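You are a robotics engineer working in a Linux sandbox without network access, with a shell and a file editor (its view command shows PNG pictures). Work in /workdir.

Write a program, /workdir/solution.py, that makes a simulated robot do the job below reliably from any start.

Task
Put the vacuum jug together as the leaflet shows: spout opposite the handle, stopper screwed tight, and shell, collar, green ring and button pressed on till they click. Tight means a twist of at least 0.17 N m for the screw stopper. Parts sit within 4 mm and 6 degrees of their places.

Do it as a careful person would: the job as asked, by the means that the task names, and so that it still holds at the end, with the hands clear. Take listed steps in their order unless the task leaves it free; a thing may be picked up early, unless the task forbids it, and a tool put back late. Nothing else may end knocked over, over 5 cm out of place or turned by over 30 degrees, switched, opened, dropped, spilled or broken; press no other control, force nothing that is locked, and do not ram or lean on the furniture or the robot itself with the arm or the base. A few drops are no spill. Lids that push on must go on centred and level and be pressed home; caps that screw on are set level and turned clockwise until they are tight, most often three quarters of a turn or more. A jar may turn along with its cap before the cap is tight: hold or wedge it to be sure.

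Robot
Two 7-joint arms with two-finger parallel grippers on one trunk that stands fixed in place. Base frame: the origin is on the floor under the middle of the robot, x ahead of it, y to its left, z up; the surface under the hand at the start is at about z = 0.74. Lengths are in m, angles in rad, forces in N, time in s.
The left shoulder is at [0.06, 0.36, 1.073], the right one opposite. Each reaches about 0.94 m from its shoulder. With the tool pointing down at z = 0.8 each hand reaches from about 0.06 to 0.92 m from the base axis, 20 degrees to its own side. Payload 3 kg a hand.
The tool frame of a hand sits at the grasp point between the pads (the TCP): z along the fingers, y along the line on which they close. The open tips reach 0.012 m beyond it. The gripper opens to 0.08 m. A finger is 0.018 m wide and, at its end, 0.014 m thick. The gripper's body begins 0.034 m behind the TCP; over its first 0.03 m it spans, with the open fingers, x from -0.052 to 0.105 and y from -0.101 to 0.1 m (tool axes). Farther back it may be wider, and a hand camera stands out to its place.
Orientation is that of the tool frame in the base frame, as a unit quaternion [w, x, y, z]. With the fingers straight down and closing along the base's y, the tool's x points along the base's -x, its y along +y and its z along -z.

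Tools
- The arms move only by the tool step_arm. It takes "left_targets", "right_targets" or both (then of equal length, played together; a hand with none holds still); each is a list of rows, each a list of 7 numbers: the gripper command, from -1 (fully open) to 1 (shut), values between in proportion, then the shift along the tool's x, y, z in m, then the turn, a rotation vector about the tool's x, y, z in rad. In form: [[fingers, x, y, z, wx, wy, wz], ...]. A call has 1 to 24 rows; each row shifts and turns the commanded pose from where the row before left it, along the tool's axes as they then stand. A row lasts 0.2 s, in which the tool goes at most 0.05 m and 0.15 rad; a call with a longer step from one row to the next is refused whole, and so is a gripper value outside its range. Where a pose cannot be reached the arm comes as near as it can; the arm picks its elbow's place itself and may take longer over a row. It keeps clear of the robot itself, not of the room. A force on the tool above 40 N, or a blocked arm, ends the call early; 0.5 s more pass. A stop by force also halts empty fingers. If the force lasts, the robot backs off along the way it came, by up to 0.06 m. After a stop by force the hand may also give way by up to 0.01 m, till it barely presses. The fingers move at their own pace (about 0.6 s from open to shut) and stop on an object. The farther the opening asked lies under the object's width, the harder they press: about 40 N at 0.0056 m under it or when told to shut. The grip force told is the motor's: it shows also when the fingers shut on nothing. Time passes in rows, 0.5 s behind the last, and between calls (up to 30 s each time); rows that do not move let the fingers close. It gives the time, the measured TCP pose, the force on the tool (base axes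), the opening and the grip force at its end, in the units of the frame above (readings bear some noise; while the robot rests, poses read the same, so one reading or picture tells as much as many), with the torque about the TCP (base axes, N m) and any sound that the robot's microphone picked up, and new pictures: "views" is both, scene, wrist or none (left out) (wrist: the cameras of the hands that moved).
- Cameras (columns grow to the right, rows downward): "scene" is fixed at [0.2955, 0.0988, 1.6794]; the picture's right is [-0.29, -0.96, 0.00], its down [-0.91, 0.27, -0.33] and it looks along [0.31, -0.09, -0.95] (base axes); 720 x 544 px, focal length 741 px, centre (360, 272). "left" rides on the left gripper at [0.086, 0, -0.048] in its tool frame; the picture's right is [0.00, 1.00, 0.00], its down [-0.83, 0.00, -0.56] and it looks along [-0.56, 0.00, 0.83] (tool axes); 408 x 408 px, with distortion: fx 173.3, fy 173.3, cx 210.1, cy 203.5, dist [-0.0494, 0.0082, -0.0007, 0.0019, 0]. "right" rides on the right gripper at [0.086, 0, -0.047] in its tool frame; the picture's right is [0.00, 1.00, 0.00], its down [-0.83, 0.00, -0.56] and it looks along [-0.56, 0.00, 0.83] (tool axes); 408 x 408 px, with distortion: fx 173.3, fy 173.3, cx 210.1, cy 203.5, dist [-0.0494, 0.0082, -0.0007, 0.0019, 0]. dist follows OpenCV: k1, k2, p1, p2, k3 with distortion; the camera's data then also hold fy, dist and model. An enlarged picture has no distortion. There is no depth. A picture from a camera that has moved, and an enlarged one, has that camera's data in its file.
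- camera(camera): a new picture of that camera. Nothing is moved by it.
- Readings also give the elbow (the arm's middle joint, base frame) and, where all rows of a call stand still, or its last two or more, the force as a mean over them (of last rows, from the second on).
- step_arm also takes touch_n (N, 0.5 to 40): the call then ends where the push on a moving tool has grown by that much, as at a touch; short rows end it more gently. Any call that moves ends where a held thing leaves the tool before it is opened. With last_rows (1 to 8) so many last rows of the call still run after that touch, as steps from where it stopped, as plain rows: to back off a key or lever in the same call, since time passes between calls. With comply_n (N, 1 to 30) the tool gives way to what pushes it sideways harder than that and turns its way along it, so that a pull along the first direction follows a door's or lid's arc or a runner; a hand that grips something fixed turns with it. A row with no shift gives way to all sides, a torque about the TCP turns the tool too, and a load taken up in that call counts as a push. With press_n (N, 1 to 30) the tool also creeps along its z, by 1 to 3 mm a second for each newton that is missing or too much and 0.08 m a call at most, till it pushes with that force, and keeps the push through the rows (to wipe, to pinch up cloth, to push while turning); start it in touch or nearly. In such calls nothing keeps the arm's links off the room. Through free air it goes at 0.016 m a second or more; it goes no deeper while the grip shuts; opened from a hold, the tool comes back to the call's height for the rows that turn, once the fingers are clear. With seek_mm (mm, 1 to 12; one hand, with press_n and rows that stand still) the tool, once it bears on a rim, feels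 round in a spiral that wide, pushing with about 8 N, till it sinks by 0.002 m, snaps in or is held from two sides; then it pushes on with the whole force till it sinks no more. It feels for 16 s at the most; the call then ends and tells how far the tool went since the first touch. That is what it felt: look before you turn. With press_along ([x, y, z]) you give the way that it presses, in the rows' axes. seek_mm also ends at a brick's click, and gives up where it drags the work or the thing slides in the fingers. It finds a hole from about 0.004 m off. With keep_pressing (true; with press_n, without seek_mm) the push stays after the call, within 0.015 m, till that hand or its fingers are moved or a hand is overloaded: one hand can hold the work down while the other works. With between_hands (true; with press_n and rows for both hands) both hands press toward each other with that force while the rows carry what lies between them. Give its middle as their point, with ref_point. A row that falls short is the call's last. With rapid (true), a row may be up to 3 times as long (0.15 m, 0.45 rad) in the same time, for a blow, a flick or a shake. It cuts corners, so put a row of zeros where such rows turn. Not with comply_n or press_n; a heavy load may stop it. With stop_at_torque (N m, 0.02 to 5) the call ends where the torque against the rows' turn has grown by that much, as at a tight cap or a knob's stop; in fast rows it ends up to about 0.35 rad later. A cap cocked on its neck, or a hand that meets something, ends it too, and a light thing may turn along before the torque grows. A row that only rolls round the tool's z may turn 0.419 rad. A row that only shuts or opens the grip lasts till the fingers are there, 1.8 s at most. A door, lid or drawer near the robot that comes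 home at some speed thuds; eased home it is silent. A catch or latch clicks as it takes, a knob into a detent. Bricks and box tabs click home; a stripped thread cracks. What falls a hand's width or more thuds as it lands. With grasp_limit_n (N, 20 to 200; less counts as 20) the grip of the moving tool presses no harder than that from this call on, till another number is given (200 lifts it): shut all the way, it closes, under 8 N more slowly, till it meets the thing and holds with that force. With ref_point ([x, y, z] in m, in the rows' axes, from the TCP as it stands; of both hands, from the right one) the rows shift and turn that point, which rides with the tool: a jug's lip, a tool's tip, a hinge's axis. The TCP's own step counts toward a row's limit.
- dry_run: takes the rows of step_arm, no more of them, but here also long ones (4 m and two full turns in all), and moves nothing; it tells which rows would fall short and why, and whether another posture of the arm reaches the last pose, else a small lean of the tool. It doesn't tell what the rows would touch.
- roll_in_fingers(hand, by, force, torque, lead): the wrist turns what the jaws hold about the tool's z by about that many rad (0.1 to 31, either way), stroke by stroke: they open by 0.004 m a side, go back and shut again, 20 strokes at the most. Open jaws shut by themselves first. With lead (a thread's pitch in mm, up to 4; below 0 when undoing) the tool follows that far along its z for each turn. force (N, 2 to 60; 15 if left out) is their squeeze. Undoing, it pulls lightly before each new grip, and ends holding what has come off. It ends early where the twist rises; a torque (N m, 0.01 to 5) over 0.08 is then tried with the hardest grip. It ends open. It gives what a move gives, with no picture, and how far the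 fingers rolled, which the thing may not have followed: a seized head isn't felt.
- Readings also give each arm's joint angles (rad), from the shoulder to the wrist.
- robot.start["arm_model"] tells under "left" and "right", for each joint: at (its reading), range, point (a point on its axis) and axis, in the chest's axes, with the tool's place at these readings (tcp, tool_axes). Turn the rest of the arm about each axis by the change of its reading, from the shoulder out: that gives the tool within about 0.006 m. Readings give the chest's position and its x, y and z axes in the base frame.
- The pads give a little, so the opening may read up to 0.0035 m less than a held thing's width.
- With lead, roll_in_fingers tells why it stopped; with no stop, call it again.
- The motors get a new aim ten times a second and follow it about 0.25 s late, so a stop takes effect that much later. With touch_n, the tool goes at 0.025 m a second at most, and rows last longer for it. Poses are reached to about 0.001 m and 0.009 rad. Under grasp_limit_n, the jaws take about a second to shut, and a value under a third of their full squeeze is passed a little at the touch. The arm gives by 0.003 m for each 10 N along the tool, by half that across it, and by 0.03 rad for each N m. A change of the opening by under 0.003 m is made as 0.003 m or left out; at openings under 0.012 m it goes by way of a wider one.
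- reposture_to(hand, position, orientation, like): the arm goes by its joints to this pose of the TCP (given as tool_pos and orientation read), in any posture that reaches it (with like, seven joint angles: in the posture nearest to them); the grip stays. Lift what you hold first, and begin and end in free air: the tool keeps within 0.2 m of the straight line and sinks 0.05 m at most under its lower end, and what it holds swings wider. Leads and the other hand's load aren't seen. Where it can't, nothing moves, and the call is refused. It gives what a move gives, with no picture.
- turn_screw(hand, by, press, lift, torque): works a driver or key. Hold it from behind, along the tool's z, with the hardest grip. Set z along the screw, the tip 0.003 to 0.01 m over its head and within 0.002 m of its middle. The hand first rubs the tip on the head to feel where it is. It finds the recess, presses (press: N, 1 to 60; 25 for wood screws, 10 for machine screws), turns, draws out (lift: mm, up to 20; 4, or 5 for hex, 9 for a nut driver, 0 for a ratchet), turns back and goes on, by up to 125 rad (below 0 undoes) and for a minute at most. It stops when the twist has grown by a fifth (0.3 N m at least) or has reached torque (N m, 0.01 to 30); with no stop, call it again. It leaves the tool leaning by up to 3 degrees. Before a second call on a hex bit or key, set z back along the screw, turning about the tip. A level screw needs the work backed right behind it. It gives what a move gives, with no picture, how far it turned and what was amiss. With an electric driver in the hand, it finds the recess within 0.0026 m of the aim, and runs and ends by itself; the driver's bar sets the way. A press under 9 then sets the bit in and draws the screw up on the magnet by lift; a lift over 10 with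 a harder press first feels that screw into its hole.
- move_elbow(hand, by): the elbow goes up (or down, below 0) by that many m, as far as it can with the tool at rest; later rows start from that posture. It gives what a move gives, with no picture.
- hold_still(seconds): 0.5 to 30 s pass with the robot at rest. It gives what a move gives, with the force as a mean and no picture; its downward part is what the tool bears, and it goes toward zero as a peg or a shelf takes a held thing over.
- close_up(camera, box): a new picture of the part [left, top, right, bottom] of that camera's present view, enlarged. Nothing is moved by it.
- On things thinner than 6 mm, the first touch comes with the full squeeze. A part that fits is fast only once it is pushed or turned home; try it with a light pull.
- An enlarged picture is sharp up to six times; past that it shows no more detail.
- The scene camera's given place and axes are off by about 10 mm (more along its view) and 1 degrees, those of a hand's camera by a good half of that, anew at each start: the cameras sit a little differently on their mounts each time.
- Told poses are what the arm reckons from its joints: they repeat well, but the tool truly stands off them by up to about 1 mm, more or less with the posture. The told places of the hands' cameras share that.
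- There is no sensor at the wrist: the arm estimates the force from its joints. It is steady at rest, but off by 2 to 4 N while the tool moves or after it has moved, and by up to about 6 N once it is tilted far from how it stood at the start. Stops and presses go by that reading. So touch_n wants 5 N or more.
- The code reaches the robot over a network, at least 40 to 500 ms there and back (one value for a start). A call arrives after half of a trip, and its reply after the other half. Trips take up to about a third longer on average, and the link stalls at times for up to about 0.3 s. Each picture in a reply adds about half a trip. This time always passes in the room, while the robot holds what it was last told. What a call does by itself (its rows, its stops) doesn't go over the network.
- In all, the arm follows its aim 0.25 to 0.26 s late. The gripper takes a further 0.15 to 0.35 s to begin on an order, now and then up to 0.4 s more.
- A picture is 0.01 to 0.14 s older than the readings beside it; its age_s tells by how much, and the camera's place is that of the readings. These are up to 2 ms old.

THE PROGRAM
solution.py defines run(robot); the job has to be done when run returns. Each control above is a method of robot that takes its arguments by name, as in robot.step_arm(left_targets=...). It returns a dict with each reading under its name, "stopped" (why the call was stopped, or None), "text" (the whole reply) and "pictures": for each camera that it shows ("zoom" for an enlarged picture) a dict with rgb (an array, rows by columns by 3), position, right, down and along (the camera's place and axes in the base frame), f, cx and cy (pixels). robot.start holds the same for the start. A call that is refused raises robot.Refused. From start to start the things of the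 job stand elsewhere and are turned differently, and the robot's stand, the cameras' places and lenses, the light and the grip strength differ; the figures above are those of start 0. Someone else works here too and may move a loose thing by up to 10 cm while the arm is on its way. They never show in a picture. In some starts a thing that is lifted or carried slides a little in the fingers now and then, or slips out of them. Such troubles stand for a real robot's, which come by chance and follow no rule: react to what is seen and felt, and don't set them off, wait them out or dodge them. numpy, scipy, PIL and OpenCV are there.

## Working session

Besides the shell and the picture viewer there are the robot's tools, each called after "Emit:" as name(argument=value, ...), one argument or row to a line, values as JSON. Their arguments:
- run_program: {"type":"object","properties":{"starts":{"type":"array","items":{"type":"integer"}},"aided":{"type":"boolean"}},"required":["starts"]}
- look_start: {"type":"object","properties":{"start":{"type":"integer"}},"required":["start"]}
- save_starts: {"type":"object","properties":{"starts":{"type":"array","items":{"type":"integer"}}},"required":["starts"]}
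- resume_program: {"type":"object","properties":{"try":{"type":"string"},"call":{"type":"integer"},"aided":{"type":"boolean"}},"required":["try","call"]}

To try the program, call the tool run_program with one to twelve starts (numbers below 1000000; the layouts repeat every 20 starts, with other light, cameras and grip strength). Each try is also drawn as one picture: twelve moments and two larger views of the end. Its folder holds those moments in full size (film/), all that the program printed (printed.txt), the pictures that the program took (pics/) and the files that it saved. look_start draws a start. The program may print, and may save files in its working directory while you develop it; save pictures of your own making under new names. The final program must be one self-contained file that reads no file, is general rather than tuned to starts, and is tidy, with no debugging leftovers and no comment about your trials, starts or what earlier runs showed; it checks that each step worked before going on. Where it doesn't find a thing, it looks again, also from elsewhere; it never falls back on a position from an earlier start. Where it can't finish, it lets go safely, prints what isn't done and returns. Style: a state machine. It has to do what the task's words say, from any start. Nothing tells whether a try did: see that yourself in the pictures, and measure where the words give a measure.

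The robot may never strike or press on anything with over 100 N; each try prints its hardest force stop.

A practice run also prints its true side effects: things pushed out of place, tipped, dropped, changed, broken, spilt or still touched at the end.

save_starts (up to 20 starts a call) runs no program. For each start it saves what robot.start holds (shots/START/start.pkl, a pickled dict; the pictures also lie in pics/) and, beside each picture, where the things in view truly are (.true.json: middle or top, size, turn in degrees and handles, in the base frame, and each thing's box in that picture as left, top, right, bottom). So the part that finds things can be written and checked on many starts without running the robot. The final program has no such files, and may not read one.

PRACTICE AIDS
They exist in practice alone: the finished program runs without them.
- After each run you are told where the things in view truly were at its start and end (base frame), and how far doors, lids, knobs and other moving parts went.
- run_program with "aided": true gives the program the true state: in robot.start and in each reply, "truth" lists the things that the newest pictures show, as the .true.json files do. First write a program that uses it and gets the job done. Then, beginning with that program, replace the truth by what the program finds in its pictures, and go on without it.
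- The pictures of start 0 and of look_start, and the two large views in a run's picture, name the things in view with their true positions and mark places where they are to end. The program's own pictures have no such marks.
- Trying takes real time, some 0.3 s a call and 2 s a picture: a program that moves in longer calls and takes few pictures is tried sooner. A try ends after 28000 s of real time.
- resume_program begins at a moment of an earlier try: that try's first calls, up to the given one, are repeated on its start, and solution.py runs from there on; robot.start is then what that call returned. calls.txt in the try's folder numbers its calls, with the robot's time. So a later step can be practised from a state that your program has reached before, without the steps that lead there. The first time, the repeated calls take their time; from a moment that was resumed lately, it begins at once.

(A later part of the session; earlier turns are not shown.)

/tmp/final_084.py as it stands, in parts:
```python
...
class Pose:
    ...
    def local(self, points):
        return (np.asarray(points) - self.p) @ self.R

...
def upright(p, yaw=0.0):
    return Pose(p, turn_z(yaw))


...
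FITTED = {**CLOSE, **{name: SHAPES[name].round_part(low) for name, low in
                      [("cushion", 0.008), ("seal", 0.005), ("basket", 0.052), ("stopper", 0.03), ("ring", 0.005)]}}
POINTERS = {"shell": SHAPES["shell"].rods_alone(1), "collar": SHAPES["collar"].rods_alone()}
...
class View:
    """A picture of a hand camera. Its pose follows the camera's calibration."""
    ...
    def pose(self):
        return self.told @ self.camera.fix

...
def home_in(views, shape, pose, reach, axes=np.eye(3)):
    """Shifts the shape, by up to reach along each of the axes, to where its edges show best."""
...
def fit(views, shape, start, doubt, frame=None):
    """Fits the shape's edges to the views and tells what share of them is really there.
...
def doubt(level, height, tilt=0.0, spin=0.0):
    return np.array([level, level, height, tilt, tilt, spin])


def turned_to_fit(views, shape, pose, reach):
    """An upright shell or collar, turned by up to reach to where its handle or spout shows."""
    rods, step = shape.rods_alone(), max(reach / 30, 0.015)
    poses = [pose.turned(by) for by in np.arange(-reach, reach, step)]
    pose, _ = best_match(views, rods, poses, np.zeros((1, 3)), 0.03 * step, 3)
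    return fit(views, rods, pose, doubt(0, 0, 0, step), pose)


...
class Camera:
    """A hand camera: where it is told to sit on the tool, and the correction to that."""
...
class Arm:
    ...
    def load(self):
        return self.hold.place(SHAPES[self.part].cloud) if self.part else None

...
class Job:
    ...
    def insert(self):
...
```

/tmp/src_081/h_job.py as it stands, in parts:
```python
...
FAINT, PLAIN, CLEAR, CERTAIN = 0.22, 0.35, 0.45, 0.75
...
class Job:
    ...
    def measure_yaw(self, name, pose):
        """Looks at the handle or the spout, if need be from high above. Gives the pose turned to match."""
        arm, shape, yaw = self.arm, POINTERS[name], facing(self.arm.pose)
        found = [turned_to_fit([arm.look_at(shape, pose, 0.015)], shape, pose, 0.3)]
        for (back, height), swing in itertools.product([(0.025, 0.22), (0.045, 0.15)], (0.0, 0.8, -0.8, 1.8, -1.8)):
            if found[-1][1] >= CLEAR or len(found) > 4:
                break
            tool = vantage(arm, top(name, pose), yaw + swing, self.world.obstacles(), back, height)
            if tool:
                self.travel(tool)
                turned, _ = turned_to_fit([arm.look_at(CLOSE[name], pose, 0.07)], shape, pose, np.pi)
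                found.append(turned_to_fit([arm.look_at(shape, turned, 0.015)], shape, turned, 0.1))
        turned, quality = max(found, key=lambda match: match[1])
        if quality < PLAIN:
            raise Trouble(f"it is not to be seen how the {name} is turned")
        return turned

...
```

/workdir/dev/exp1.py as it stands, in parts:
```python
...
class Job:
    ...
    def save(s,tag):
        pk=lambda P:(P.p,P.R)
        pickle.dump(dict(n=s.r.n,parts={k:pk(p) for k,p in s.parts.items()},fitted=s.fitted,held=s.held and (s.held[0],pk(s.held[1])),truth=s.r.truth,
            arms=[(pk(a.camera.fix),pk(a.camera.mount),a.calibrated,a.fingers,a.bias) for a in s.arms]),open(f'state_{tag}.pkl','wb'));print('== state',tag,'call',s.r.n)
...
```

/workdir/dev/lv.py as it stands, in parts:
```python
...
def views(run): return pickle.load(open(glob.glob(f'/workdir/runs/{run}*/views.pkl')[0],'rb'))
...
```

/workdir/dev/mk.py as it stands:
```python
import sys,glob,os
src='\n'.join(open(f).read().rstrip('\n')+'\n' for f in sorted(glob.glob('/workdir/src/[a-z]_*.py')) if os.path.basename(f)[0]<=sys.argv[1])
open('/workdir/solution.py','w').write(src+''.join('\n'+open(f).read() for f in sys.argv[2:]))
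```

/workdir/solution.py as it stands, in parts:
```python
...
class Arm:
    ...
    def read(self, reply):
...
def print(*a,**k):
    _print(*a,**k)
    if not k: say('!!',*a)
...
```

Emit:
run_program(
  starts=[309],
)

```text
start 309: the program ran to its end; ended at 804 s after 484 calls; force stops 0; side effects: none; picture: runs/086_start309/film.png
truly, at the start (base frame, m): jug foot middle [0.518, 0.146, 0.757], turned -81.0 degrees; liner cushion middle [0.669, -0.085, 0.748], turned -76.0 degrees; mirrored flask liner middle [0.649, 0.263, 0.822], turned -174.0 degrees; neck seal middle [0.455, -0.115, 0.747], turned 0.0 degrees; tea leaf basket middle [0.564, 0.042, 0.781], turned 38.0 degrees; steel jug shell middle [0.5, 0.321, 0.781], turned 175.0 degrees; spout collar middle [0.474, -0.232, 0.763], turned 158.0 degrees; screw stopper middle [0.492, 0.016, 0.762], turned -95.0 degrees; marker ring middle [0.401, 0.104, 0.745], turned -117.0 degrees; pouring button middle [0.381, -0.1, 0.751], turned 138.0 degrees; oval serving board middle [0.668, -0.41, 0.832], turned -90.0 degrees; oval serving board middle [0.726, -0.41, 0.832], turned -90.0 degrees; oval serving board middle [0.784, -0.41, 0.832], turned -90.0 degrees; jug leaflet middle [0.883, 0.066, 0.873], turned -85.0 degrees; board holder middle [0.754, -0.41, 0.777], turned -90.0 degrees; oval serving board middle [0.842, -0.41, 0.832], turned -90.0 degrees
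truly, at the end (base frame, m): jug foot middle [0.519, 0.146, 0.757], turned -122.0 degrees; liner cushion middle [0.519, 0.145, 0.753], turned 63.0 degrees; mirrored flask liner middle [0.518, 0.146, 0.843], turned 126.0 degrees; neck seal middle [0.518, 0.146, 0.926], turned 78.0 degrees; tea leaf basket middle [0.518, 0.146, 0.924], turned -43.0 degrees; steel jug shell middle [0.538, 0.161, 0.84], turned -142.0 degrees; spout collar middle [0.511, 0.14, 0.934], turned -142.0 degrees; screw stopper middle [0.519, 0.146, 0.96], turned -136.0 degrees; marker ring middle [0.519, 0.146, 0.98], turned -177.0 degrees; pouring button middle [0.519, 0.146, 0.984], turned 138.0 degrees
The jug is put together.
calls 484 MB 310
```

```bash
cd /workdir && cp /tmp/final_084.py solution.py; grep -n -E "yaw|^inspect|^approach" runs/086_start309/log.txt | sed -n 8,30p | cut -c1-120; echo; grep -h "yaw collar" runs/08[0-2]_*/log.txt | awk '{printf "%s(%s) ", $4, $NF=="" ? "" : $(NF-1)}'; echo; python3 - <<'EOF'
import re
L=open('/workdir/runs/085_start309/calls.txt').read().split('\n')
print(' '.join(l.replace(' s ',':').replace('step_arm','sa').replace('close_up','CU').replace('move_elbow','me').replace(' ','/') for l in L[255:325]))
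EOF
```

```text
84:   yaw shell -100.9 d4.1 q 0.88 v70
86:approach c207 t356 seal right fits gap 24 lean 0.00
100:inspect c233 t403
102:   yaw shell -101.1 d-0.2 q 0.93 v80
104:approach c238 t407 collar right fits gap 30 lean 0.00
106:   yaw collar 158.5 d2.5 q 0.80 v83
121:inspect c273 t464
123:   yaw shell -101.4 d-0.4 q 0.97 0.95 v92
124:   yaw collar -100.5 d0.6 q 0.72 v93
126:approach c282 t471 basket right fits gap 10 lean 0.00
139:inspect c305 t516
142:approach c309 t520 stopper right fits gap 21 lean 0.00
165:inspect c402 t677
167:   yaw shell -141.7 d-40.3 q 0.96 0.93 v117
169:approach c410 t684 ring left fits gap 12 lean 0.00
185:inspect c442 t736
188:approach c446 t741 button right fits gap 30 lean 0.00
205:inspect c478 t792

d1.0(0.85) d0.2(0.84) d2.3(0.85) d0.5(0.95) d0.3(0.96) d0.0(0.93) d0.0(0.84) d-2.2(0.96) d-0.2(0.76) d-2.9(0.89) d-0.2(0.87) d-0.0(0.66) d2.6(0.87) d-0.7(0.88) d1.6(0.96) d-0.2(0.89) d-0.4(0.99) d1.1(0.97) d-1.4(0.64) d0.0(0.92) d-0.6(0.75) d-0.3(0.84) d-0.0(0.96) d0.4(0.58) d-0.1(0.93) d-2.3(0.83) d0.3(0.95) d0.8(0.98) d-0.0(0.97) d-2.0(0.88) d0.4(0.80) d-2.0(0.80) d-0.5(0.95) d-1.0(0.89) d-0.1(0.99) d1.4(0.78) d0.5(0.82) d-2.0(0.96) d0.1(0.91) d-0.8(0.93) d0.5(0.73) d-0.0(0.76) d-1.8(0.86) d-0.4(0.99) d-0.7(0.76) d-0.6(0.85) 
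256/456.4:sa 257/456.7:CU 258/458.7:sa 259/459.0:CU 260/460.9:sa 261/461.2:CU 262/463.1:sa 263/463.4:CU 264/465.2:sa 265/465.6:CU 266/470.2:sa 267/471.5:sa 268/472.5:sa 269/473.5:sa 270/474.5:sa 271/475.5:sa 272/476.5:sa 273/477.6:sa 274/478.6:sa 275/479.6:sa 276/480.6:sa 277/482.4:sa 278/484.0:sa 279/485.7:sa 280/486.0:CU 281/488.1:sa 282/488.4:CU 283/489.2:CU 284/489.7:CU 285/490.5:dry_run 286/493.3:sa 287/493.6:CU 288/496.3:sa 289/496.6:CU 290/498.2:sa 291/500.6:sa 292/502.7:sa 293/504.3:sa 294/504.6:CU 295/505.2:dry_run 296/510.6:sa 297/511.0:CU 298/513.1:sa 299/513.4:CU 300/515.5:sa 301/515.8:CU 302/517.6:sa 303/518.0:CU 304/519.8:sa 305/520.1:CU 306/522.0:sa 307/522.3:CU 308/528.1:sa 309/533.8:sa 310/535.2:sa 311/536.4:sa 312/538.0:sa 313/539.6:sa 314/539.9:CU 315/542.1:sa 316/542.4:CU 317/543.3:dry_run 318/545.9:sa 319/546.2:CU 320/549.1:sa 321/549.4:CU 322/551.0:sa 323/553.3:sa 324/555.2:sa 325/556.9:sa
```

```bash
cd /workdir && python3 - <<'EOF'
import glob,os,json,numpy as np
from PIL import Image,ImageDraw
fs=sorted(glob.glob('runs/085_start309/pics/*_zoom.png'))
L=[l.split() for l in open('runs/085_start309/calls.txt').read().strip().split('\n')]
cu=[int(l[0]) for l in L if l[-1]=='close_up']
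print(len(fs),len(cu))
sel=[f for f,c in zip(fs,cu) if c in (280,282,283,284)]
print(sel)
W=Image.new('RGB',(1280,320))
for i,f in enumerate(sel): W.paste(Image.open(f).convert('RGB').resize((320,320)),(i*320,0))
W.save('v/s309.png')
print(open(sel[-1][:-3]+'json').read()[:600])
EOF
```

```text
127 127
['runs/085_start309/pics/319_zoom.png', 'runs/085_start309/pics/321_zoom.png', 'runs/085_start309/pics/322_zoom.png', 'runs/085_start309/pics/323_zoom.png']
{"position": [0.5116, 0.1043, 1.0566], "right": [-0.9879, 0.1547, -0.0032], "down": [0.126, 0.8164, 0.5634], "along": [0.0898, 0.5563, -0.8261], "f": 414.3, "cx": 215.5, "cy": 355.5, "age_s": 0.025}
```

View /workdir/v/s309.png

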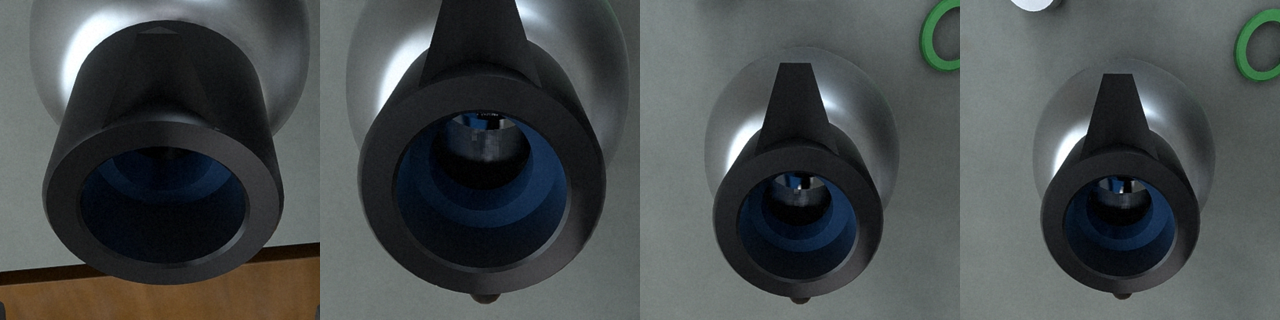

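```bash
cd /workdir && sed -n 1,205p src/c_view.py
```

```text
# ---------------------------------------------------------------- pictures

def box_corners(xs, ys, zs):
    return np.array(list(itertools.product(xs, ys, zs)))


class View:
    """A picture of a hand camera. Its pose follows the camera's calibration."""
    BINS = 8

    def __init__(self, picture, camera, opening):
        self.camera = camera
        axes = np.column_stack([picture["right"], picture["down"], picture["along"]])
        self.told = Pose(picture["position"], Rotation.from_matrix(axes).as_matrix())
        self.f = picture["f"]
        self.centre = np.array([picture["cx"], picture["cy"]])
        self.dist = np.array(picture.get("dist", np.zeros(5)))
        self.tone = cv2.GaussianBlur(np.sqrt(picture["rgb"].astype(np.float32) + 6), (0, 0), 0.8)
        self.faint = 0.06 + 2.0 * float(np.percentile(np.linalg.norm(self.slopes()[0], axis=2), 40))
        self.maps = {}
        self.clear = np.ones(self.tone.shape[:2], np.uint8)
        self.clear[[0, 1, -2, -1], :] = self.clear[:, [0, 1, -2, -1]] = 0
        self.hide_gripper(opening)

    @property
    def pose(self):
        return self.told @ self.camera.fix

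    @property
    def tool(self):
        return self.told @ self.camera.mount.inverse()

    def slopes(self):
        return cv2.Sobel(self.tone, -1, 1, 0) / 8, cv2.Sobel(self.tone, -1, 0, 1) / 8

    def project(self, points, pose=None):
        v = (pose or self.pose).local(points)
        xy = v[..., :2] / np.maximum(v[..., 2:], 1e-3)
        if self.dist.any():
            k1, k2, p1, p2, _ = self.dist
            x, y = xy[..., 0], xy[..., 1]
            r2 = np.minimum(x * x + y * y, 4.0)
            gain = 1 + r2 * (k1 + k2 * r2) + 2 * (p1 * y + p2 * x)
            xy = np.stack([x * gain + p2 * r2, y * gain + p1 * r2], -1)
        return xy * self.f + self.centre

    def pixel_size(self, point):
        return max(self.pose.local(point)[2], 0.01) / self.f

    def index(self, pixels):
        """Row and column of each pixel; what lies outside falls on the masked border."""
        rows, cols = self.clear.shape
        return (np.clip(pixels[..., 1] + 0.5, 0, rows - 1).astype(np.int32),
                np.clip(pixels[..., 0] + 0.5, 0, cols - 1).astype(np.int32))

    def hide(self, points):
        """Leaves out of all matching what the convex body with these points covers."""
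        pixels = np.clip(self.project(points), -4000, 4000).astype(np.int32)
        hull = cv2.convexHull(pixels)
        cv2.fillConvexPoly(self.clear, hull, 0)
        cv2.polylines(self.clear, [hull], True, 0, 5)

    def hide_gripper(self, opening):
        tool, half = self.tool, opening / 2
        for side in (-1, 1):
            tip = box_corners([-0.0095, 0.0095], [half, half + 0.016], [-0.008, 0.0125])
            root = box_corners([-0.011, 0.011], [half + 0.008, half + 0.028], [-0.036])
            self.hide(tool.place(tip * [1, side, 1]))
            self.hide(tool.place(np.vstack([tip[::2], root]) * [1, side, 1]))
        self.hide(tool.place(box_corners([-0.02, 0.022], [-0.1, 0.1], [-0.033, -0.06])))

    def colours(self, points):
        """Hue (degrees), saturation and value at these points, and which of them are in view."""
        at = self.index(self.project(points))
        return cv2.cvtColor(self.tone[at][None] ** 2 / 261, cv2.COLOR_RGB2HSV)[0], self.clear[at] > 0

    def edge_map(self, slack):
        """How plainly an edge of each direction passes within slack pixels of each pixel."""
        slack = int(round(slack))
        if slack not in self.maps:
            right, down = self.slopes()
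            across = [np.linalg.norm(float(np.cos(a)) * down - float(np.sin(a)) * right, axis=2)
                      for a in angles(self.BINS) / 2]
            disc = cv2.getStructuringElement(cv2.MORPH_ELLIPSE, (2 * (slack // 2) + 1,) * 2)
            layers = []
            for k, strength in enumerate(across):
                excess = np.maximum(strength - across[(k + self.BINS // 2) % self.BINS] - 0.3 * self.faint, 0)
                layer = cv2.dilate(excess / (excess + 1.5 * self.faint), disc)
                layers.append((255 * cv2.GaussianBlur(layer, (0, 0), 0.3 + 0.4 * slack)).astype(np.uint8))
            self.maps[slack] = np.array(layers)
        return self.maps[slack]

    def edges_of(self, shape, pose, pixels_apart):
        """The shape's edges in the base frame, with their pixels and directions in the picture."""
        spacing = max(pixels_apart * self.pixel_size(pose.place(shape.middle)), 0.8 * MM)
        points, tangents, numbers = shape.edges(pose.local(self.pose.p), spacing)
        pixels = self.project(pose.place(points))
        along = unit(self.project(pose.place(points + 0.1 * MM * tangents)) - pixels)
        return pose.place(points), pixels, along, numbers

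    def agreement(self, shape, pose, shifts, step, pixels_apart):
        """For each shift of the shape: how well its edges show, and how much of it is in view."""
        points, _, along, _ = self.edges_of(shape, pose, pixels_apart)
        bins = np.round(np.arctan2(along[:, 1], along[:, 0]) * self.BINS / np.pi).astype(int) % self.BINS
        pixels = [self.project(points + some[:, None]) for some in np.array_split(shifts, len(shifts) // 500 + 1)]
        rows, cols = self.index(np.concatenate(pixels))
        clear = self.clear[rows, cols]
        shown = self.edge_map(step / self.pixel_size(pose.place(shape.middle)))[bins, rows, cols]
        count = clear.sum(1)
        return (shown * clear).sum(1) / 255 / np.maximum(count, 1), count / max(len(points), 1)

    def nearest_edges(self, pixels, along, reach):
        """Distance to the likeliest edge across each model point, and how plain that edge is."""
        normals = along[:, ::-1] * [1, -1]
        offsets = np.arange(-2 * reach - 2, 2 * reach + 2.1, 0.5)
        band = 0
        for slide in (-2, 0, 2):
            at = (pixels + slide * along)[:, None] + offsets[:, None] * normals[:, None]
            band = band + cv2.remap(self.tone, at.astype(np.float32), None, cv2.INTER_CUBIC,
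                                    borderMode=cv2.BORDER_REPLICATE) / 3
        slope = np.linalg.norm(np.gradient(band, 0.5, axis=1), axis=2)
        left, mid, right = slope[:, :-2], slope[:, 1:-1], slope[:, 2:]
        plain = mid / (mid + self.faint) * ((mid >= left) & (mid > right) & (mid > 0.5 * self.faint))
        best = (plain ** 2 * np.exp(-0.5 * (offsets[1:-1] / reach) ** 2)).argmax(1)
        at = np.arange(len(best)), best
        bend = np.minimum(left[at] - 2 * mid[at] + right[at], -1e-9)
        return normals, offsets[1:-1][best] + 0.25 * np.clip((left[at] - right[at]) / bend, -2, 2), plain[at]


def grid(step, reach):
    counts = np.round(np.asarray(reach) / step).astype(int)
    return np.stack(np.meshgrid(*(np.arange(-n, n + 1) for n in counts), indexing="ij"), -1).reshape(-1, 3) * step


def agreement(views, shape, pose, shifts, step, pixels_apart):
    """Agreement over several views; a shape that is hardly in view counts for little."""
    total, weight = 0, 0.1 * len(views)
    for view in views:
        shown, share = view.agreement(shape, pose, shifts, step, pixels_apart)
        total, weight = total + shown * share, weight + share
    return total / weight


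def best_match(views, shape, poses, shifts, step, pixels_apart=6):
    scores = [agreement(views, shape, pose, shifts, step, pixels_apart) for pose in poses]
    i, j = np.unravel_index(np.argmax(scores), (len(poses), len(shifts)))
    return Pose(poses[i].p + shifts[j], poses[i].R), scores[i][j]


def home_in(views, shape, pose, reach, axes=np.eye(3)):
    """Shifts the shape, by up to reach along each of the axes, to where its edges show best."""
    finest = 2 * min(view.pixel_size(pose.place(shape.middle)) for view in views)
    step = max(max(reach) / 8, finest)
    while True:
        pose, _ = best_match(views, shape, [pose], grid(step, reach) @ axes.T, step, 14)
        if step < 1.5 * finest:
            return pose
        reach, step = np.minimum(2 * step, reach), step / 2


def fit(views, shape, start, doubt, frame=None):
    """Fits the shape's edges to the views and tells what share of them is really there.

    doubt: how far the pose may be from the start, along and about the axes of the frame.
    Every edge may lie a little wider or narrower than the model has it.
    """
    frame = frame or Pose(start.p)
    pose, twist = start, np.zeros(6)
    for reach in (3.0, 2.0, 1.5, 1.2):
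        slopes, gaps, plain, groups, slop = [], [], [], [], []
        for view in views:
            points, pixels, along, numbers = view.edges_of(shape, pose, 5)
            keep = view.clear[view.index(pixels)] > 0
            if keep.sum() < 10:
                continue
            points, pixels, along = points[keep], pixels[keep], along[keep]
            normals, gap, strength = view.nearest_edges(pixels, along, reach)
            moves = [*frame.R.T, *(np.cross(axis, points - frame.p) for axis in frame.R.T)]
            slopes.append(np.array([((view.project(points + 1e-5 * move) - pixels) * normals).sum(1) / 1e-5
                                    for move in moves]).T)
            gaps.append(gap)
            plain.append(strength)
            _, group = np.unique(numbers[keep], return_inverse=True)
            groups.append(group + len(slop))
            slop += [0.2 + 0.05 * MM / view.pixel_size(pose.place(shape.middle))] * (group.max() + 1)
        if not gaps:
            return start, 0.0
        gaps, plain = np.concatenate(gaps), np.concatenate(plain)
        design = np.hstack([np.vstack(slopes), np.eye(len(slop))[np.concatenate(groups)]])
        ridge = 1 / np.maximum(np.r_[doubt, slop], 1e-6) ** 2
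        left = gaps
        for scale in (reach, reach / 2, 0.6, 0.6):
            weight = plain ** 2 / (1 + (left / scale) ** 2) ** 2 / 0.6 ** 2
            change = np.linalg.solve(design.T @ (design * weight[:, None]) + np.diag(ridge),
                                     design.T @ (weight * gaps) - ridge * np.r_[twist, np.zeros(len(slop))])
            left = gaps - design @ change
        twist += change[:6]
        pose = frame @ Pose(twist[:3], turn(twist[3:])) @ frame.inverse() @ start
    return pose, float(np.mean((plain > 0.45) * np.exp(-(left / 0.9) ** 2)))


def doubt(level, height, tilt=0.0, spin=0.0):
    return np.array([level, level, height, tilt, tilt, spin])
```

```bash
cd /workdir && cat > dev/t43.py <<'EOF'
import glob,re,pickle,sys,numpy as np,cv2
sys.path.insert(0,'/workdir')
import importlib.util
s=importlib.util.spec_from_file_location('s',sys.argv[1]);S=importlib.util.module_from_spec(s);s.loader.exec_module(S)
rows=[]
for d in sorted(glob.glob('/workdir/runs/08[0126]_*')):
    L=open(d+'/log.txt').read().split('\n');V=pickle.load(open(d+'/views.pkl','rb'));last=None;st=None
    for l in L:
        if re.match(r'[a-z_]+ c\d+',l): st=l.split()[0]
        m=re.match(r'   measure (\w+)',l)
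        if m: last=m.group(1)
        m=re.match(r'   yaw shell (\S+) d(\S+) q (.*) v(\d+)',l)
        if m and st=='inspect' and last in('seal','collar','shell'):
            v=V[int(m.group(4))];p=S.Pose(*v['pose']);c=p.local(v['pic']['position'])
            rows.append((last,float(m.group(2)),m.group(3),c,d[-8:]))
for k in('shell','seal','collar'):
    r=[x for x in rows if x[0]==k]
    print(k,' '.join('%.1f[%s|x%d z%d]'%(x[1],x[2].split()[-1] if len(x[2].split())==1 else '*'+x[2].split()[-1],x[3][0]*1e3,x[3][2]*1e3) for x in r))
EOF
python3 dev/t43.py /tmp/final_084.py; rm -rf /tmp/__pycache__; grep -n -A12 "def rods_alone" src/b_shapes.py
```

```text
shell 5.5[0.90|x0 z268] 5.2[0.87|x0 z268] 5.1[0.93|x0 z267] 6.2[0.95|x0 z267] 0.6[0.89|x0 z266] 9.9[0.69|x1 z268] 0.1[0.92|x0 z267] 3.3[0.82|x1 z268] 6.1[0.86|x-1 z267] 5.8[0.62|x1 z268] 10.8[0.92|x0 z267] 4.9[0.84|x2 z267] 6.2[0.90|x0 z268] 5.1[0.79|x1 z267] 5.4[0.90|x0 z267] 4.9[0.96|x0 z268] 5.6[0.78|x0 z268] 4.0[0.95|x0 z267] 6.1[0.86|x2 z268] 8.3[0.94|x0 z268] 8.0[0.93|x-2 z267] 4.1[0.88|x1 z268]
seal 0.4[0.75|x0 z276] -0.5[0.83|x41 z276] 1.3[0.82|x0 z276] 0.6[0.90|x0 z276] -0.2[*0.96|x-18 z388] -0.5[0.91|x0 z276] 0.9[0.92|x0 z277] 0.1[0.79|x41 z276] -0.9[*0.94|x-20 z388] 0.8[0.64|x0 z277] -0.3[0.95|x0 z276] -0.8[0.97|x0 z276] 0.7[*0.78|x-16 z388] -0.1[*0.92|x-20 z388] -0.5[0.97|x0 z277] 1.1[0.83|x0 z276] 0.8[0.68|x-1 z277] 0.4[0.86|x0 z276] 0.8[*0.81|x-24 z388] 0.3[0.95|x0 z278] -0.4[0.90|x0 z276] -0.2[0.93|x40 z277]
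collar -0.4[0.96|x0 z300] -0.2[*0.99|x24 z388] -1.0[0.97|x0 z301] -0.7[0.81|x0 z300] -0.3[0.99|x0 z300] -0.5[0.96|x1 z300] -0.6[*0.95|x-24 z387] 0.3[*0.95|x-25 z387] 0.4[0.97|x0 z301] -1.0[0.98|x0 z301] 0.0[0.99|x0 z300] 0.3[0.99|x0 z300] -0.7[0.95|x1 z300] -0.5[0.98|x0 z300] 0.3[0.97|x0 z300] -1.2[*0.97|x-24 z387] -0.4[0.97|x0 z300] -0.9[0.96|x0 z300] -1.1[*0.94|x17 z388] -0.5[*0.98|x-23 z388] 0.3[0.97|x-1 z300] -0.4[*0.95|x24 z388]
57:    def rods_alone(self, count=None):
58-        part = copy.copy(self)
59-        part.body, part.rods = False, self.rods[:count]
60-        return part
61-
62-    @property
63-    def extent(self):
64-        return self.cloud if self.rods else self.hull
65-
66-    def hidden(self, points, eye):
67-        steps = np.r_[0.6, 1.1, np.arange(1.8, 2 * self.span / MM, 1.3)] * MM
68-        rays = points[:, None] + unit(eye - points)[:, None] * steps[:, None]
69-        rows = np.clip(rays[..., 2] / self.CELL + 2.5, 0, self.solid.shape[0] - 1).astype(int)
```

```bash
cd /workdir && cat > dev/t44.py <<'EOF'
import glob,json,pickle,sys,numpy as np,importlib.util
from PIL import Image
sys.dont_write_bytecode=True
s=importlib.util.spec_from_file_location('s','/tmp/final_084.py');S=importlib.util.module_from_spec(s);s.loader.exec_module(S)
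v=pickle.load(open('runs/086_start309/views.pkl','rb'))[93]
cam=S.Camera.__new__(S.Camera);cam.fix=S.Pose(*v['fix']);cam.mount=S.Pose(*v['mount']);cam.calibrated=True
def view(n):
    p=json.load(open(f'runs/085_start309/pics/{n}_zoom.json'));p['rgb']=np.array(Image.open(f'runs/085_start309/pics/{n}_zoom.png').convert('RGB'));return S.View(p,cam,.078)
V=[view(319),view(321)];g=S.upright([.52,.147,.74+.17],np.radians(-100))
p=S.home_in(V,S.FITTED['collar'],g,[.004,.004,.004]);p,q=S.fit(V,S.FITTED['collar'],p,S.doubt(.001,.001));print(p.p,q)
for y in(-102,-101,-100,-99,-98):
    a,q=S.turned_to_fit([view(322)],S.POINTERS['shell'],S.upright([*p.p[:2],.756],np.radians(y)),.3)
    b,q2=S.turned_to_fit([view(323)],S.POINTERS['collar'],S.upright(p.p,np.radians(y)),.3)
    print('shell %.1f q %.2f collar %.1f q %.2f'%(np.degrees(a.yaw),q,np.degrees(b.yaw),q2),a.local(view(322).pose.p).round(3))
EOF
python3 dev/t44.py
```

```text
[0.51832554 0.14780269 0.90957349] 0.6866817298026703
shell -105.2 q 0.46 collar -98.7 q 0.86 [0.054 0.002 0.31 ]
shell -117.7 q 0.51 collar -98.7 q 0.85 [0.052 0.014 0.31 ]
shell -105.0 q 0.45 collar -98.7 q 0.87 [0.054 0.002 0.31 ]
shell -98.3 q 0.38 collar -98.7 q 0.85 [ 0.054 -0.004  0.31 ]
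shell -98.4 q 0.38 collar -98.7 q 0.85 [ 0.054 -0.004  0.31 ]
```

```bash
cd /workdir && python3 - <<'EOF'
f='/workdir/src/h_job.py'
s=open(f).read()
a='''        """Looks at the handle or the spout, if need be from high above. Gives the pose turned to match."""
'''
b='''        """Looks at the handle or the spout and gives the pose turned to match.

        From close by the handle may lie hidden behind the jug's top, so in any doubt it looks from high above too.
        """
'''
assert a in s
s=s.replace(a,b)
a="            if found[-1][1] >= CLEAR or len(found) > 4:\n"
b="            if found[-1][1] >= (CLEAR if len(found) > 1 else CERTAIN) or len(found) > 4:\n"
assert a in s
s=s.replace(a,b)
open(f,'w').write(s)
EOF
python3 dev/mk.py h && awk 'length>120' solution.py | wc -l && diff /tmp/final_084.py solution.py; tail -3 solution.py
```

```text
0
1565c1565,1568
<         """Looks at the handle or the spout, if need be from high above. Gives the pose turned to match."""
---
>         """Looks at the handle or the spout and gives the pose turned to match.
> 
>         From close by the handle may lie hidden behind the jug's top, so in any doubt it looks from high above too.
>         """
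1569c1572
<             if found[-1][1] >= CLEAR or len(found) > 4:
---
>             if found[-1][1] >= (CLEAR if len(found) > 1 else CERTAIN) or len(found) > 4:

def run(robot):
    Job(robot).run()
```

Emit:
run_program(
  starts=[316,317,318,319,329,323],
)

```text
start 316: the program ran to its end; ended at 788 s after 503 calls; force stops 0; side effects: none; picture: runs/087_start316/film.png
truly, at the start (base frame, m): jug foot middle [0.557, 0.07, 0.757], turned -167.0 degrees; liner cushion middle [0.33, 0.073, 0.748], turned -135.0 degrees; mirrored flask liner middle [0.607, 0.232, 0.822], turned 16.0 degrees; neck seal middle [0.434, 0.086, 0.747], turned 150.0 degrees; tea leaf basket middle [0.395, -0.234, 0.781], turned 25.0 degrees; steel jug shell middle [0.44, 0.312, 0.781], turned -83.0 degrees; spout collar middle [0.617, -0.23, 0.763], turned -152.0 degrees; screw stopper middle [0.596, -0.076, 0.762], turned 88.0 degrees; marker ring middle [0.484, -0.053, 0.745], turned 30.0 degrees; pouring button middle [0.469, -0.13, 0.751], turned 23.0 degrees; oval serving board middle [0.618, -0.46, 0.832], turned -90.0 degrees; oval serving board middle [0.676, -0.46, 0.832], turned -90.0 degrees; oval serving board middle [0.734, -0.46, 0.832], turned -90.0 degrees; oval serving board middle [0.792, -0.46, 0.832], turned -90.0 degrees; board holder middle [0.704, -0.46, 0.777], turned -90.0 degrees
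truly, at the end (base frame, m): jug foot middle [0.559, 0.071, 0.757], turned 171.0 degrees; liner cushion middle [0.559, 0.07, 0.753], turned -157.0 degrees; mirrored flask liner middle [0.558, 0.07, 0.843], turned -26.0 degrees; neck seal middle [0.558, 0.07, 0.926], turned 108.0 degrees; tea leaf basket middle [0.558, 0.07, 0.924], turned 24.0 degrees; steel jug shell middle [0.576, 0.088, 0.84], turned -137.0 degrees; spout collar middle [0.551, 0.064, 0.934], turned -136.0 degrees; screw stopper middle [0.559, 0.071, 0.96], turned 47.0 degrees; marker ring middle [0.559, 0.071, 0.98], turned 31.0 degrees; pouring button middle [0.559, 0.071, 0.984], turned 22.0 degrees; oval serving board middle [0.618, -0.46, 0.832], turned -90.0 degrees
The jug is put together.

start 317: the program ran to its end; ended at 715 s after 478 calls; force stops 0; side effects: none; picture: runs/087_start317/film.png
truly, at the start (base frame, m): jug foot middle [0.667, 0.153, 0.757], turned -67.0 degrees; liner cushion middle [0.552, 0.068, 0.748], turned -24.0 degrees; mirrored flask liner middle [0.673, 0.306, 0.822], turned -51.0 degrees; neck seal middle [0.657, -0.129, 0.747], turned -110.0 degrees; tea leaf basket middle [0.45, -0.174, 0.781], turned -83.0 degrees; steel jug shell middle [0.495, 0.261, 0.781], turned 170.0 degrees; spout collar middle [0.558, -0.064, 0.763], turned 61.0 degrees; screw stopper middle [0.409, 0.003, 0.762], turned 4.0 degrees; marker ring middle [0.558, -0.242, 0.745], turned 44.0 degrees; pouring button middle [0.378, 0.134, 0.751], turned -122.0 degrees; oval serving board middle [0.668, -0.41, 0.832], turned -90.0 degrees; oval serving board middle [0.726, -0.41, 0.832], turned -90.0 degrees; oval serving board middle [0.784, -0.41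, 0.832], turned -90.0 degrees; board holder middle [0.754, -0.41, 0.777], turned -90.0 degrees; oval serving board middle [0.842, -0.41, 0.832], turned -90.0 degrees; jug leaflet middle [0.888, 0.031, 0.873], turned -100.0 degrees
truly, at the end (base frame, m): jug foot middle [0.67, 0.151, 0.757], turned -89.0 degrees; liner cushion middle [0.671, 0.151, 0.753], turned 114.0 degrees; mirrored flask liner middle [0.671, 0.15, 0.843], turned -93.0 degrees; neck seal middle [0.671, 0.15, 0.926], turned 9.0 degrees; tea leaf basket middle [0.67, 0.15, 0.924], turned -65.0 degrees; steel jug shell middle [0.659, 0.173, 0.84], turned -62.0 degrees; spout collar middle [0.675, 0.142, 0.934], turned -62.0 degrees; screw stopper middle [0.67, 0.151, 0.96], turned 1.0 degrees; marker ring middle [0.67, 0.151, 0.98], turned 44.0 degrees; pouring button middle [0.67, 0.151, 0.985], turned -102.0 degrees
The jug is put together.

start 318: the program ran to its end; ended at 1232 s after 593 calls; force stops 0; side effects: none; picture: runs/087_start318/film.png
truly, at the start (base frame, m): jug foot middle [0.46, -0.024, 0.757], turned 168.0 degrees; liner cushion middle [0.428, -0.173, 0.748], turned 87.0 degrees; mirrored flask liner middle [0.499, 0.178, 0.822], turned -17.0 degrees; neck seal middle [0.555, -0.284, 0.747], turned 174.0 degrees; tea leaf basket middle [0.361, -0.205, 0.781], turned 11.0 degrees; steel jug shell middle [0.355, 0.203, 0.781], turned 174.0 degrees; spout collar middle [0.535, -0.162, 0.763], turned 125.0 degrees; screw stopper middle [0.299, 0.056, 0.762], turned 26.0 degrees; marker ring middle [0.331, -0.285, 0.745], turned -70.0 degrees; pouring button middle [0.252, -0.238, 0.751], turned -41.0 degrees; oval serving board middle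 [0.568, -0.56, 0.832], turned -90.0 degrees; oval serving board middle [0.626, -0.56, 0.832], turned -90.0 degrees; oval serving board middle [0.684, -0.56, 0.832], turned -90.0 degrees; board holder middle [0.654, -0.56, 0.777], turned -90.0 degrees; oval serving board middle [0.742, -0.56, 0.832], turned -90.0 degrees
truly, at the end (base frame, m): jug foot middle [0.46, -0.024, 0.757], turned 168.0 degrees; mirrored flask liner middle [0.46, -0.025, 0.843], turned -36.0 degrees; neck seal middle [0.463, -0.021, 0.931], turned 154.0 degrees; tea leaf basket middle [0.302, -0.127, 0.782], turned 32.0 degrees; steel jug shell middle [0.468, -0.001, 0.84], turned -110.0 degrees; spout collar middle [0.478, -0.229, 0.763], turned 130.0 degrees; screw stopper middle [0.299, 0.056, 0.762], turned 26.0 degrees; marker ring middle [0.331, -0.285, 0.745], turned -70.0 degrees; pouring button middle [0.282, -0.21, 0.751], turned -141.0 degrees; oval serving board middle [0.568, -0.56, 0.832], turned -90.0 degrees; oval serving board middle [0.626, -0.56, 0.832], turned -90.0 degrees; oval serving board middle [0.684, -0.56, 0.832], turned -90.0 degrees
aim: the seal has left the fingers
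inspect: the seal is not to be seen in the jug
locate: the seal is not to be seen
locate: the seal is not to be seen
locate: the seal is not to be seen
locate: the seal is not to be seen
locate: the seal is not to be seen
locate: the seal is not to be seen
locate: the seal is not to be seen
locate: the seal is not to be seen
locate: the seal is not to be seen
locate: the seal is not to be seen
locate: the seal is not to be seen
locate: the seal is not to be seen
locate: the seal is not to be seen
Not done: the seal is not fitted.
Not done: the collar is not fitted.
Not done: the basket is not fitted.
Not done: the stopper is not fitted.
Not done: the ring is not fitted.
Not done: the button is not fitted.

start 319: the program ran to its end; ended at 763 s after 492 calls; force stops 0; side effects: none; picture: runs/087_start319/film.png
truly, at the start (base frame, m): jug foot middle [0.325, 0.012, 0.757], turned 157.0 degrees; liner cushion middle [0.462, -0.075, 0.748], turned -171.0 degrees; mirrored flask liner middle [0.466, 0.038, 0.822], turned 16.0 degrees; neck seal middle [0.595, -0.008, 0.747], turned -109.0 degrees; tea leaf basket middle [0.498, -0.255, 0.781], turned 157.0 degrees; steel jug shell middle [0.39, 0.21, 0.781], turned 171.0 degrees; spout collar middle [0.383, -0.203, 0.763], turned -103.0 degrees; screw stopper middle [0.494, -0.163, 0.762], turned 72.0 degrees; marker ring middle [0.359, -0.11, 0.745], turned 95.0 degrees; pouring button middle [0.416, -0.289, 0.751], turned -30.0 degrees; oval serving board middle [0.568, -0.51, 0.832], turned -90.0 degrees; oval serving board middle [0.626, -0.51, 0.832], turned -90.0 degrees; jug leaflet middle [0.751, -0.017, 0.873], turned -93.0 degrees; oval serving board middle [0.684, -0.51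, 0.832], turned -90.0 degrees; board holder middle [0.654, -0.51, 0.777], turned -90.0 degrees; oval serving board middle [0.742, -0.51, 0.832], turned -90.0 degrees
truly, at the end (base frame, m): jug foot middle [0.326, 0.011, 0.757], turned 114.0 degrees; liner cushion middle [0.326, 0.011, 0.753], turned 46.0 degrees; mirrored flask liner middle [0.325, 0.011, 0.843], turned -48.0 degrees; neck seal middle [0.326, 0.011, 0.926], turned -91.0 degrees; tea leaf basket middle [0.326, 0.011, 0.924], turned -164.0 degrees; steel jug shell middle [0.335, 0.034, 0.84], turned -112.0 degrees; spout collar middle [0.322, 0.002, 0.934], turned -112.0 degrees; screw stopper middle [0.326, 0.011, 0.96], turned 68.0 degrees; marker ring middle [0.326, 0.011, 0.98], turned 91.0 degrees; pouring button middle [0.326, 0.011, 0.984], turned 10.0 degrees; oval serving board middle [0.568, -0.51, 0.832], turned -90.0 degrees; oval serving board middle [0.626, -0.51, 0.832], turned -90.0 degrees; oval serving board middle [0.684, -0.51, 0.832], turned -90.0 degrees
The jug is put together.

start 329: the program ran to its end; ended at 1191 s after 703 calls; force stops 0; side effects: none; picture: runs/087_start329/film.png
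truly, at the start (base frame, m): jug foot middle [0.518, 0.146, 0.757], turned -81.0 degrees; liner cushion middle [0.669, -0.085, 0.748], turned -76.0 degrees; mirrored flask liner middle [0.649, 0.263, 0.822], turned -174.0 degrees; neck seal middle [0.455, -0.115, 0.747], turned 0.0 degrees; tea leaf basket middle [0.564, 0.042, 0.781], turned 38.0 degrees; steel jug shell middle [0.5, 0.321, 0.781], turned 175.0 degrees; spout collar middle [0.474, -0.232, 0.763], turned 158.0 degrees; screw stopper middle [0.492, 0.016, 0.762], turned -95.0 degrees; marker ring middle [0.401, 0.104, 0.745], turned -117.0 degrees; pouring button middle [0.381, -0.1, 0.751], turned 138.0 degrees; oval serving board middle [0.668, -0.41, 0.832], turned -90.0 degrees; oval serving board middle [0.726, -0.41, 0.832], turned -90.0 degrees; oval serving board middle [0.784, -0.41, 0.832], turned -90.0 degrees; jug leaflet middle [0.883, 0.066, 0.873], turned -85.0 degrees; board holder middle [0.754, -0.41, 0.777], turned -90.0 degrees; oval serving board middle [0.842, -0.41, 0.832], turned -90.0 degrees
truly, at the end (base frame, m): jug foot middle [0.612, 0.184, 0.757], turned -141.0 degrees; steel jug shell middle [0.635, 0.192, 0.84], turned -160.0 degrees; spout collar middle [0.602, 0.18, 0.934], turned -160.0 degrees; screw stopper middle [0.612, 0.184, 0.96], turned -155.0 degrees; marker ring middle [0.612, 0.184, 0.98], turned -102.0 degrees; pouring button middle [0.612, 0.184, 0.984], turned 179.0 degrees
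aim: the basket has left the fingers
examine: there is no free way for the left arm
pick: the ring has left the fingers
The jug is put together.

start 323: the program ran to its end; ended at 817 s after 523 calls; force stops 0; side effects: none; picture: runs/087_start323/film.png
truly, at the start (base frame, m): jug foot middle [0.455, 0.156, 0.757], turned -115.0 degrees; liner cushion middle [0.491, 0.006, 0.748], turned -145.0 degrees; mirrored flask liner middle [0.592, 0.299, 0.822], turned -88.0 degrees; neck seal middle [0.611, -0.066, 0.747], turned -136.0 degrees; tea leaf basket middle [0.434, -0.219, 0.781], turned 3.0 degrees; steel jug shell middle [0.361, 0.377, 0.781], turned -129.0 degrees; spout collar middle [0.271, -0.076, 0.763], turned -78.0 degrees; screw stopper middle [0.374, 0.005, 0.762], turned 119.0 degrees; marker ring middle [0.378, -0.08, 0.745], turned -55.0 degrees; pouring button middle [0.273, 0.114, 0.751], turned 122.0 degrees; oval serving board middle [0.626, -0.41, 0.832], turned -90.0 degrees; oval serving board middle [0.568, -0.41, 0.832], turned -90.0 degrees; oval serving board middle [0.684, -0.41, 0.832], turned -90.0 degrees; oval serving board middle [0.742, -0.41, 0.832], turned -90.0 degrees; board holder middle [0.654, -0.41, 0.777], turned -90.0 degrees; jug leaflet middle [0.813, 0.021, 0.873], turned -89.0 degrees
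truly, at the end (base frame, m): jug foot middle [0.457, 0.157, 0.757], turned -155.0 degrees; liner cushion middle [0.457, 0.157, 0.753], turned 175.0 degrees; mirrored flask liner middle [0.458, 0.157, 0.843], turned -148.0 degrees; neck seal middle [0.458, 0.157, 0.926], turned -160.0 degrees; tea leaf basket middle [0.457, 0.157, 0.924], turned 10.0 degrees; steel jug shell middle [0.476, 0.172, 0.84], turned -143.0 degrees; spout collar middle [0.449, 0.151, 0.934], turned -143.0 degrees; screw stopper middle [0.457, 0.157, 0.96], turned 118.0 degrees; marker ring middle [0.457, 0.157, 0.98], turned -55.0 degrees; pouring button middle [0.457, 0.157, 0.984], turned 102.0 degrees; oval serving board middle [0.568, -0.41, 0.832], turned -90.0 degrees
The jug is put together.
```

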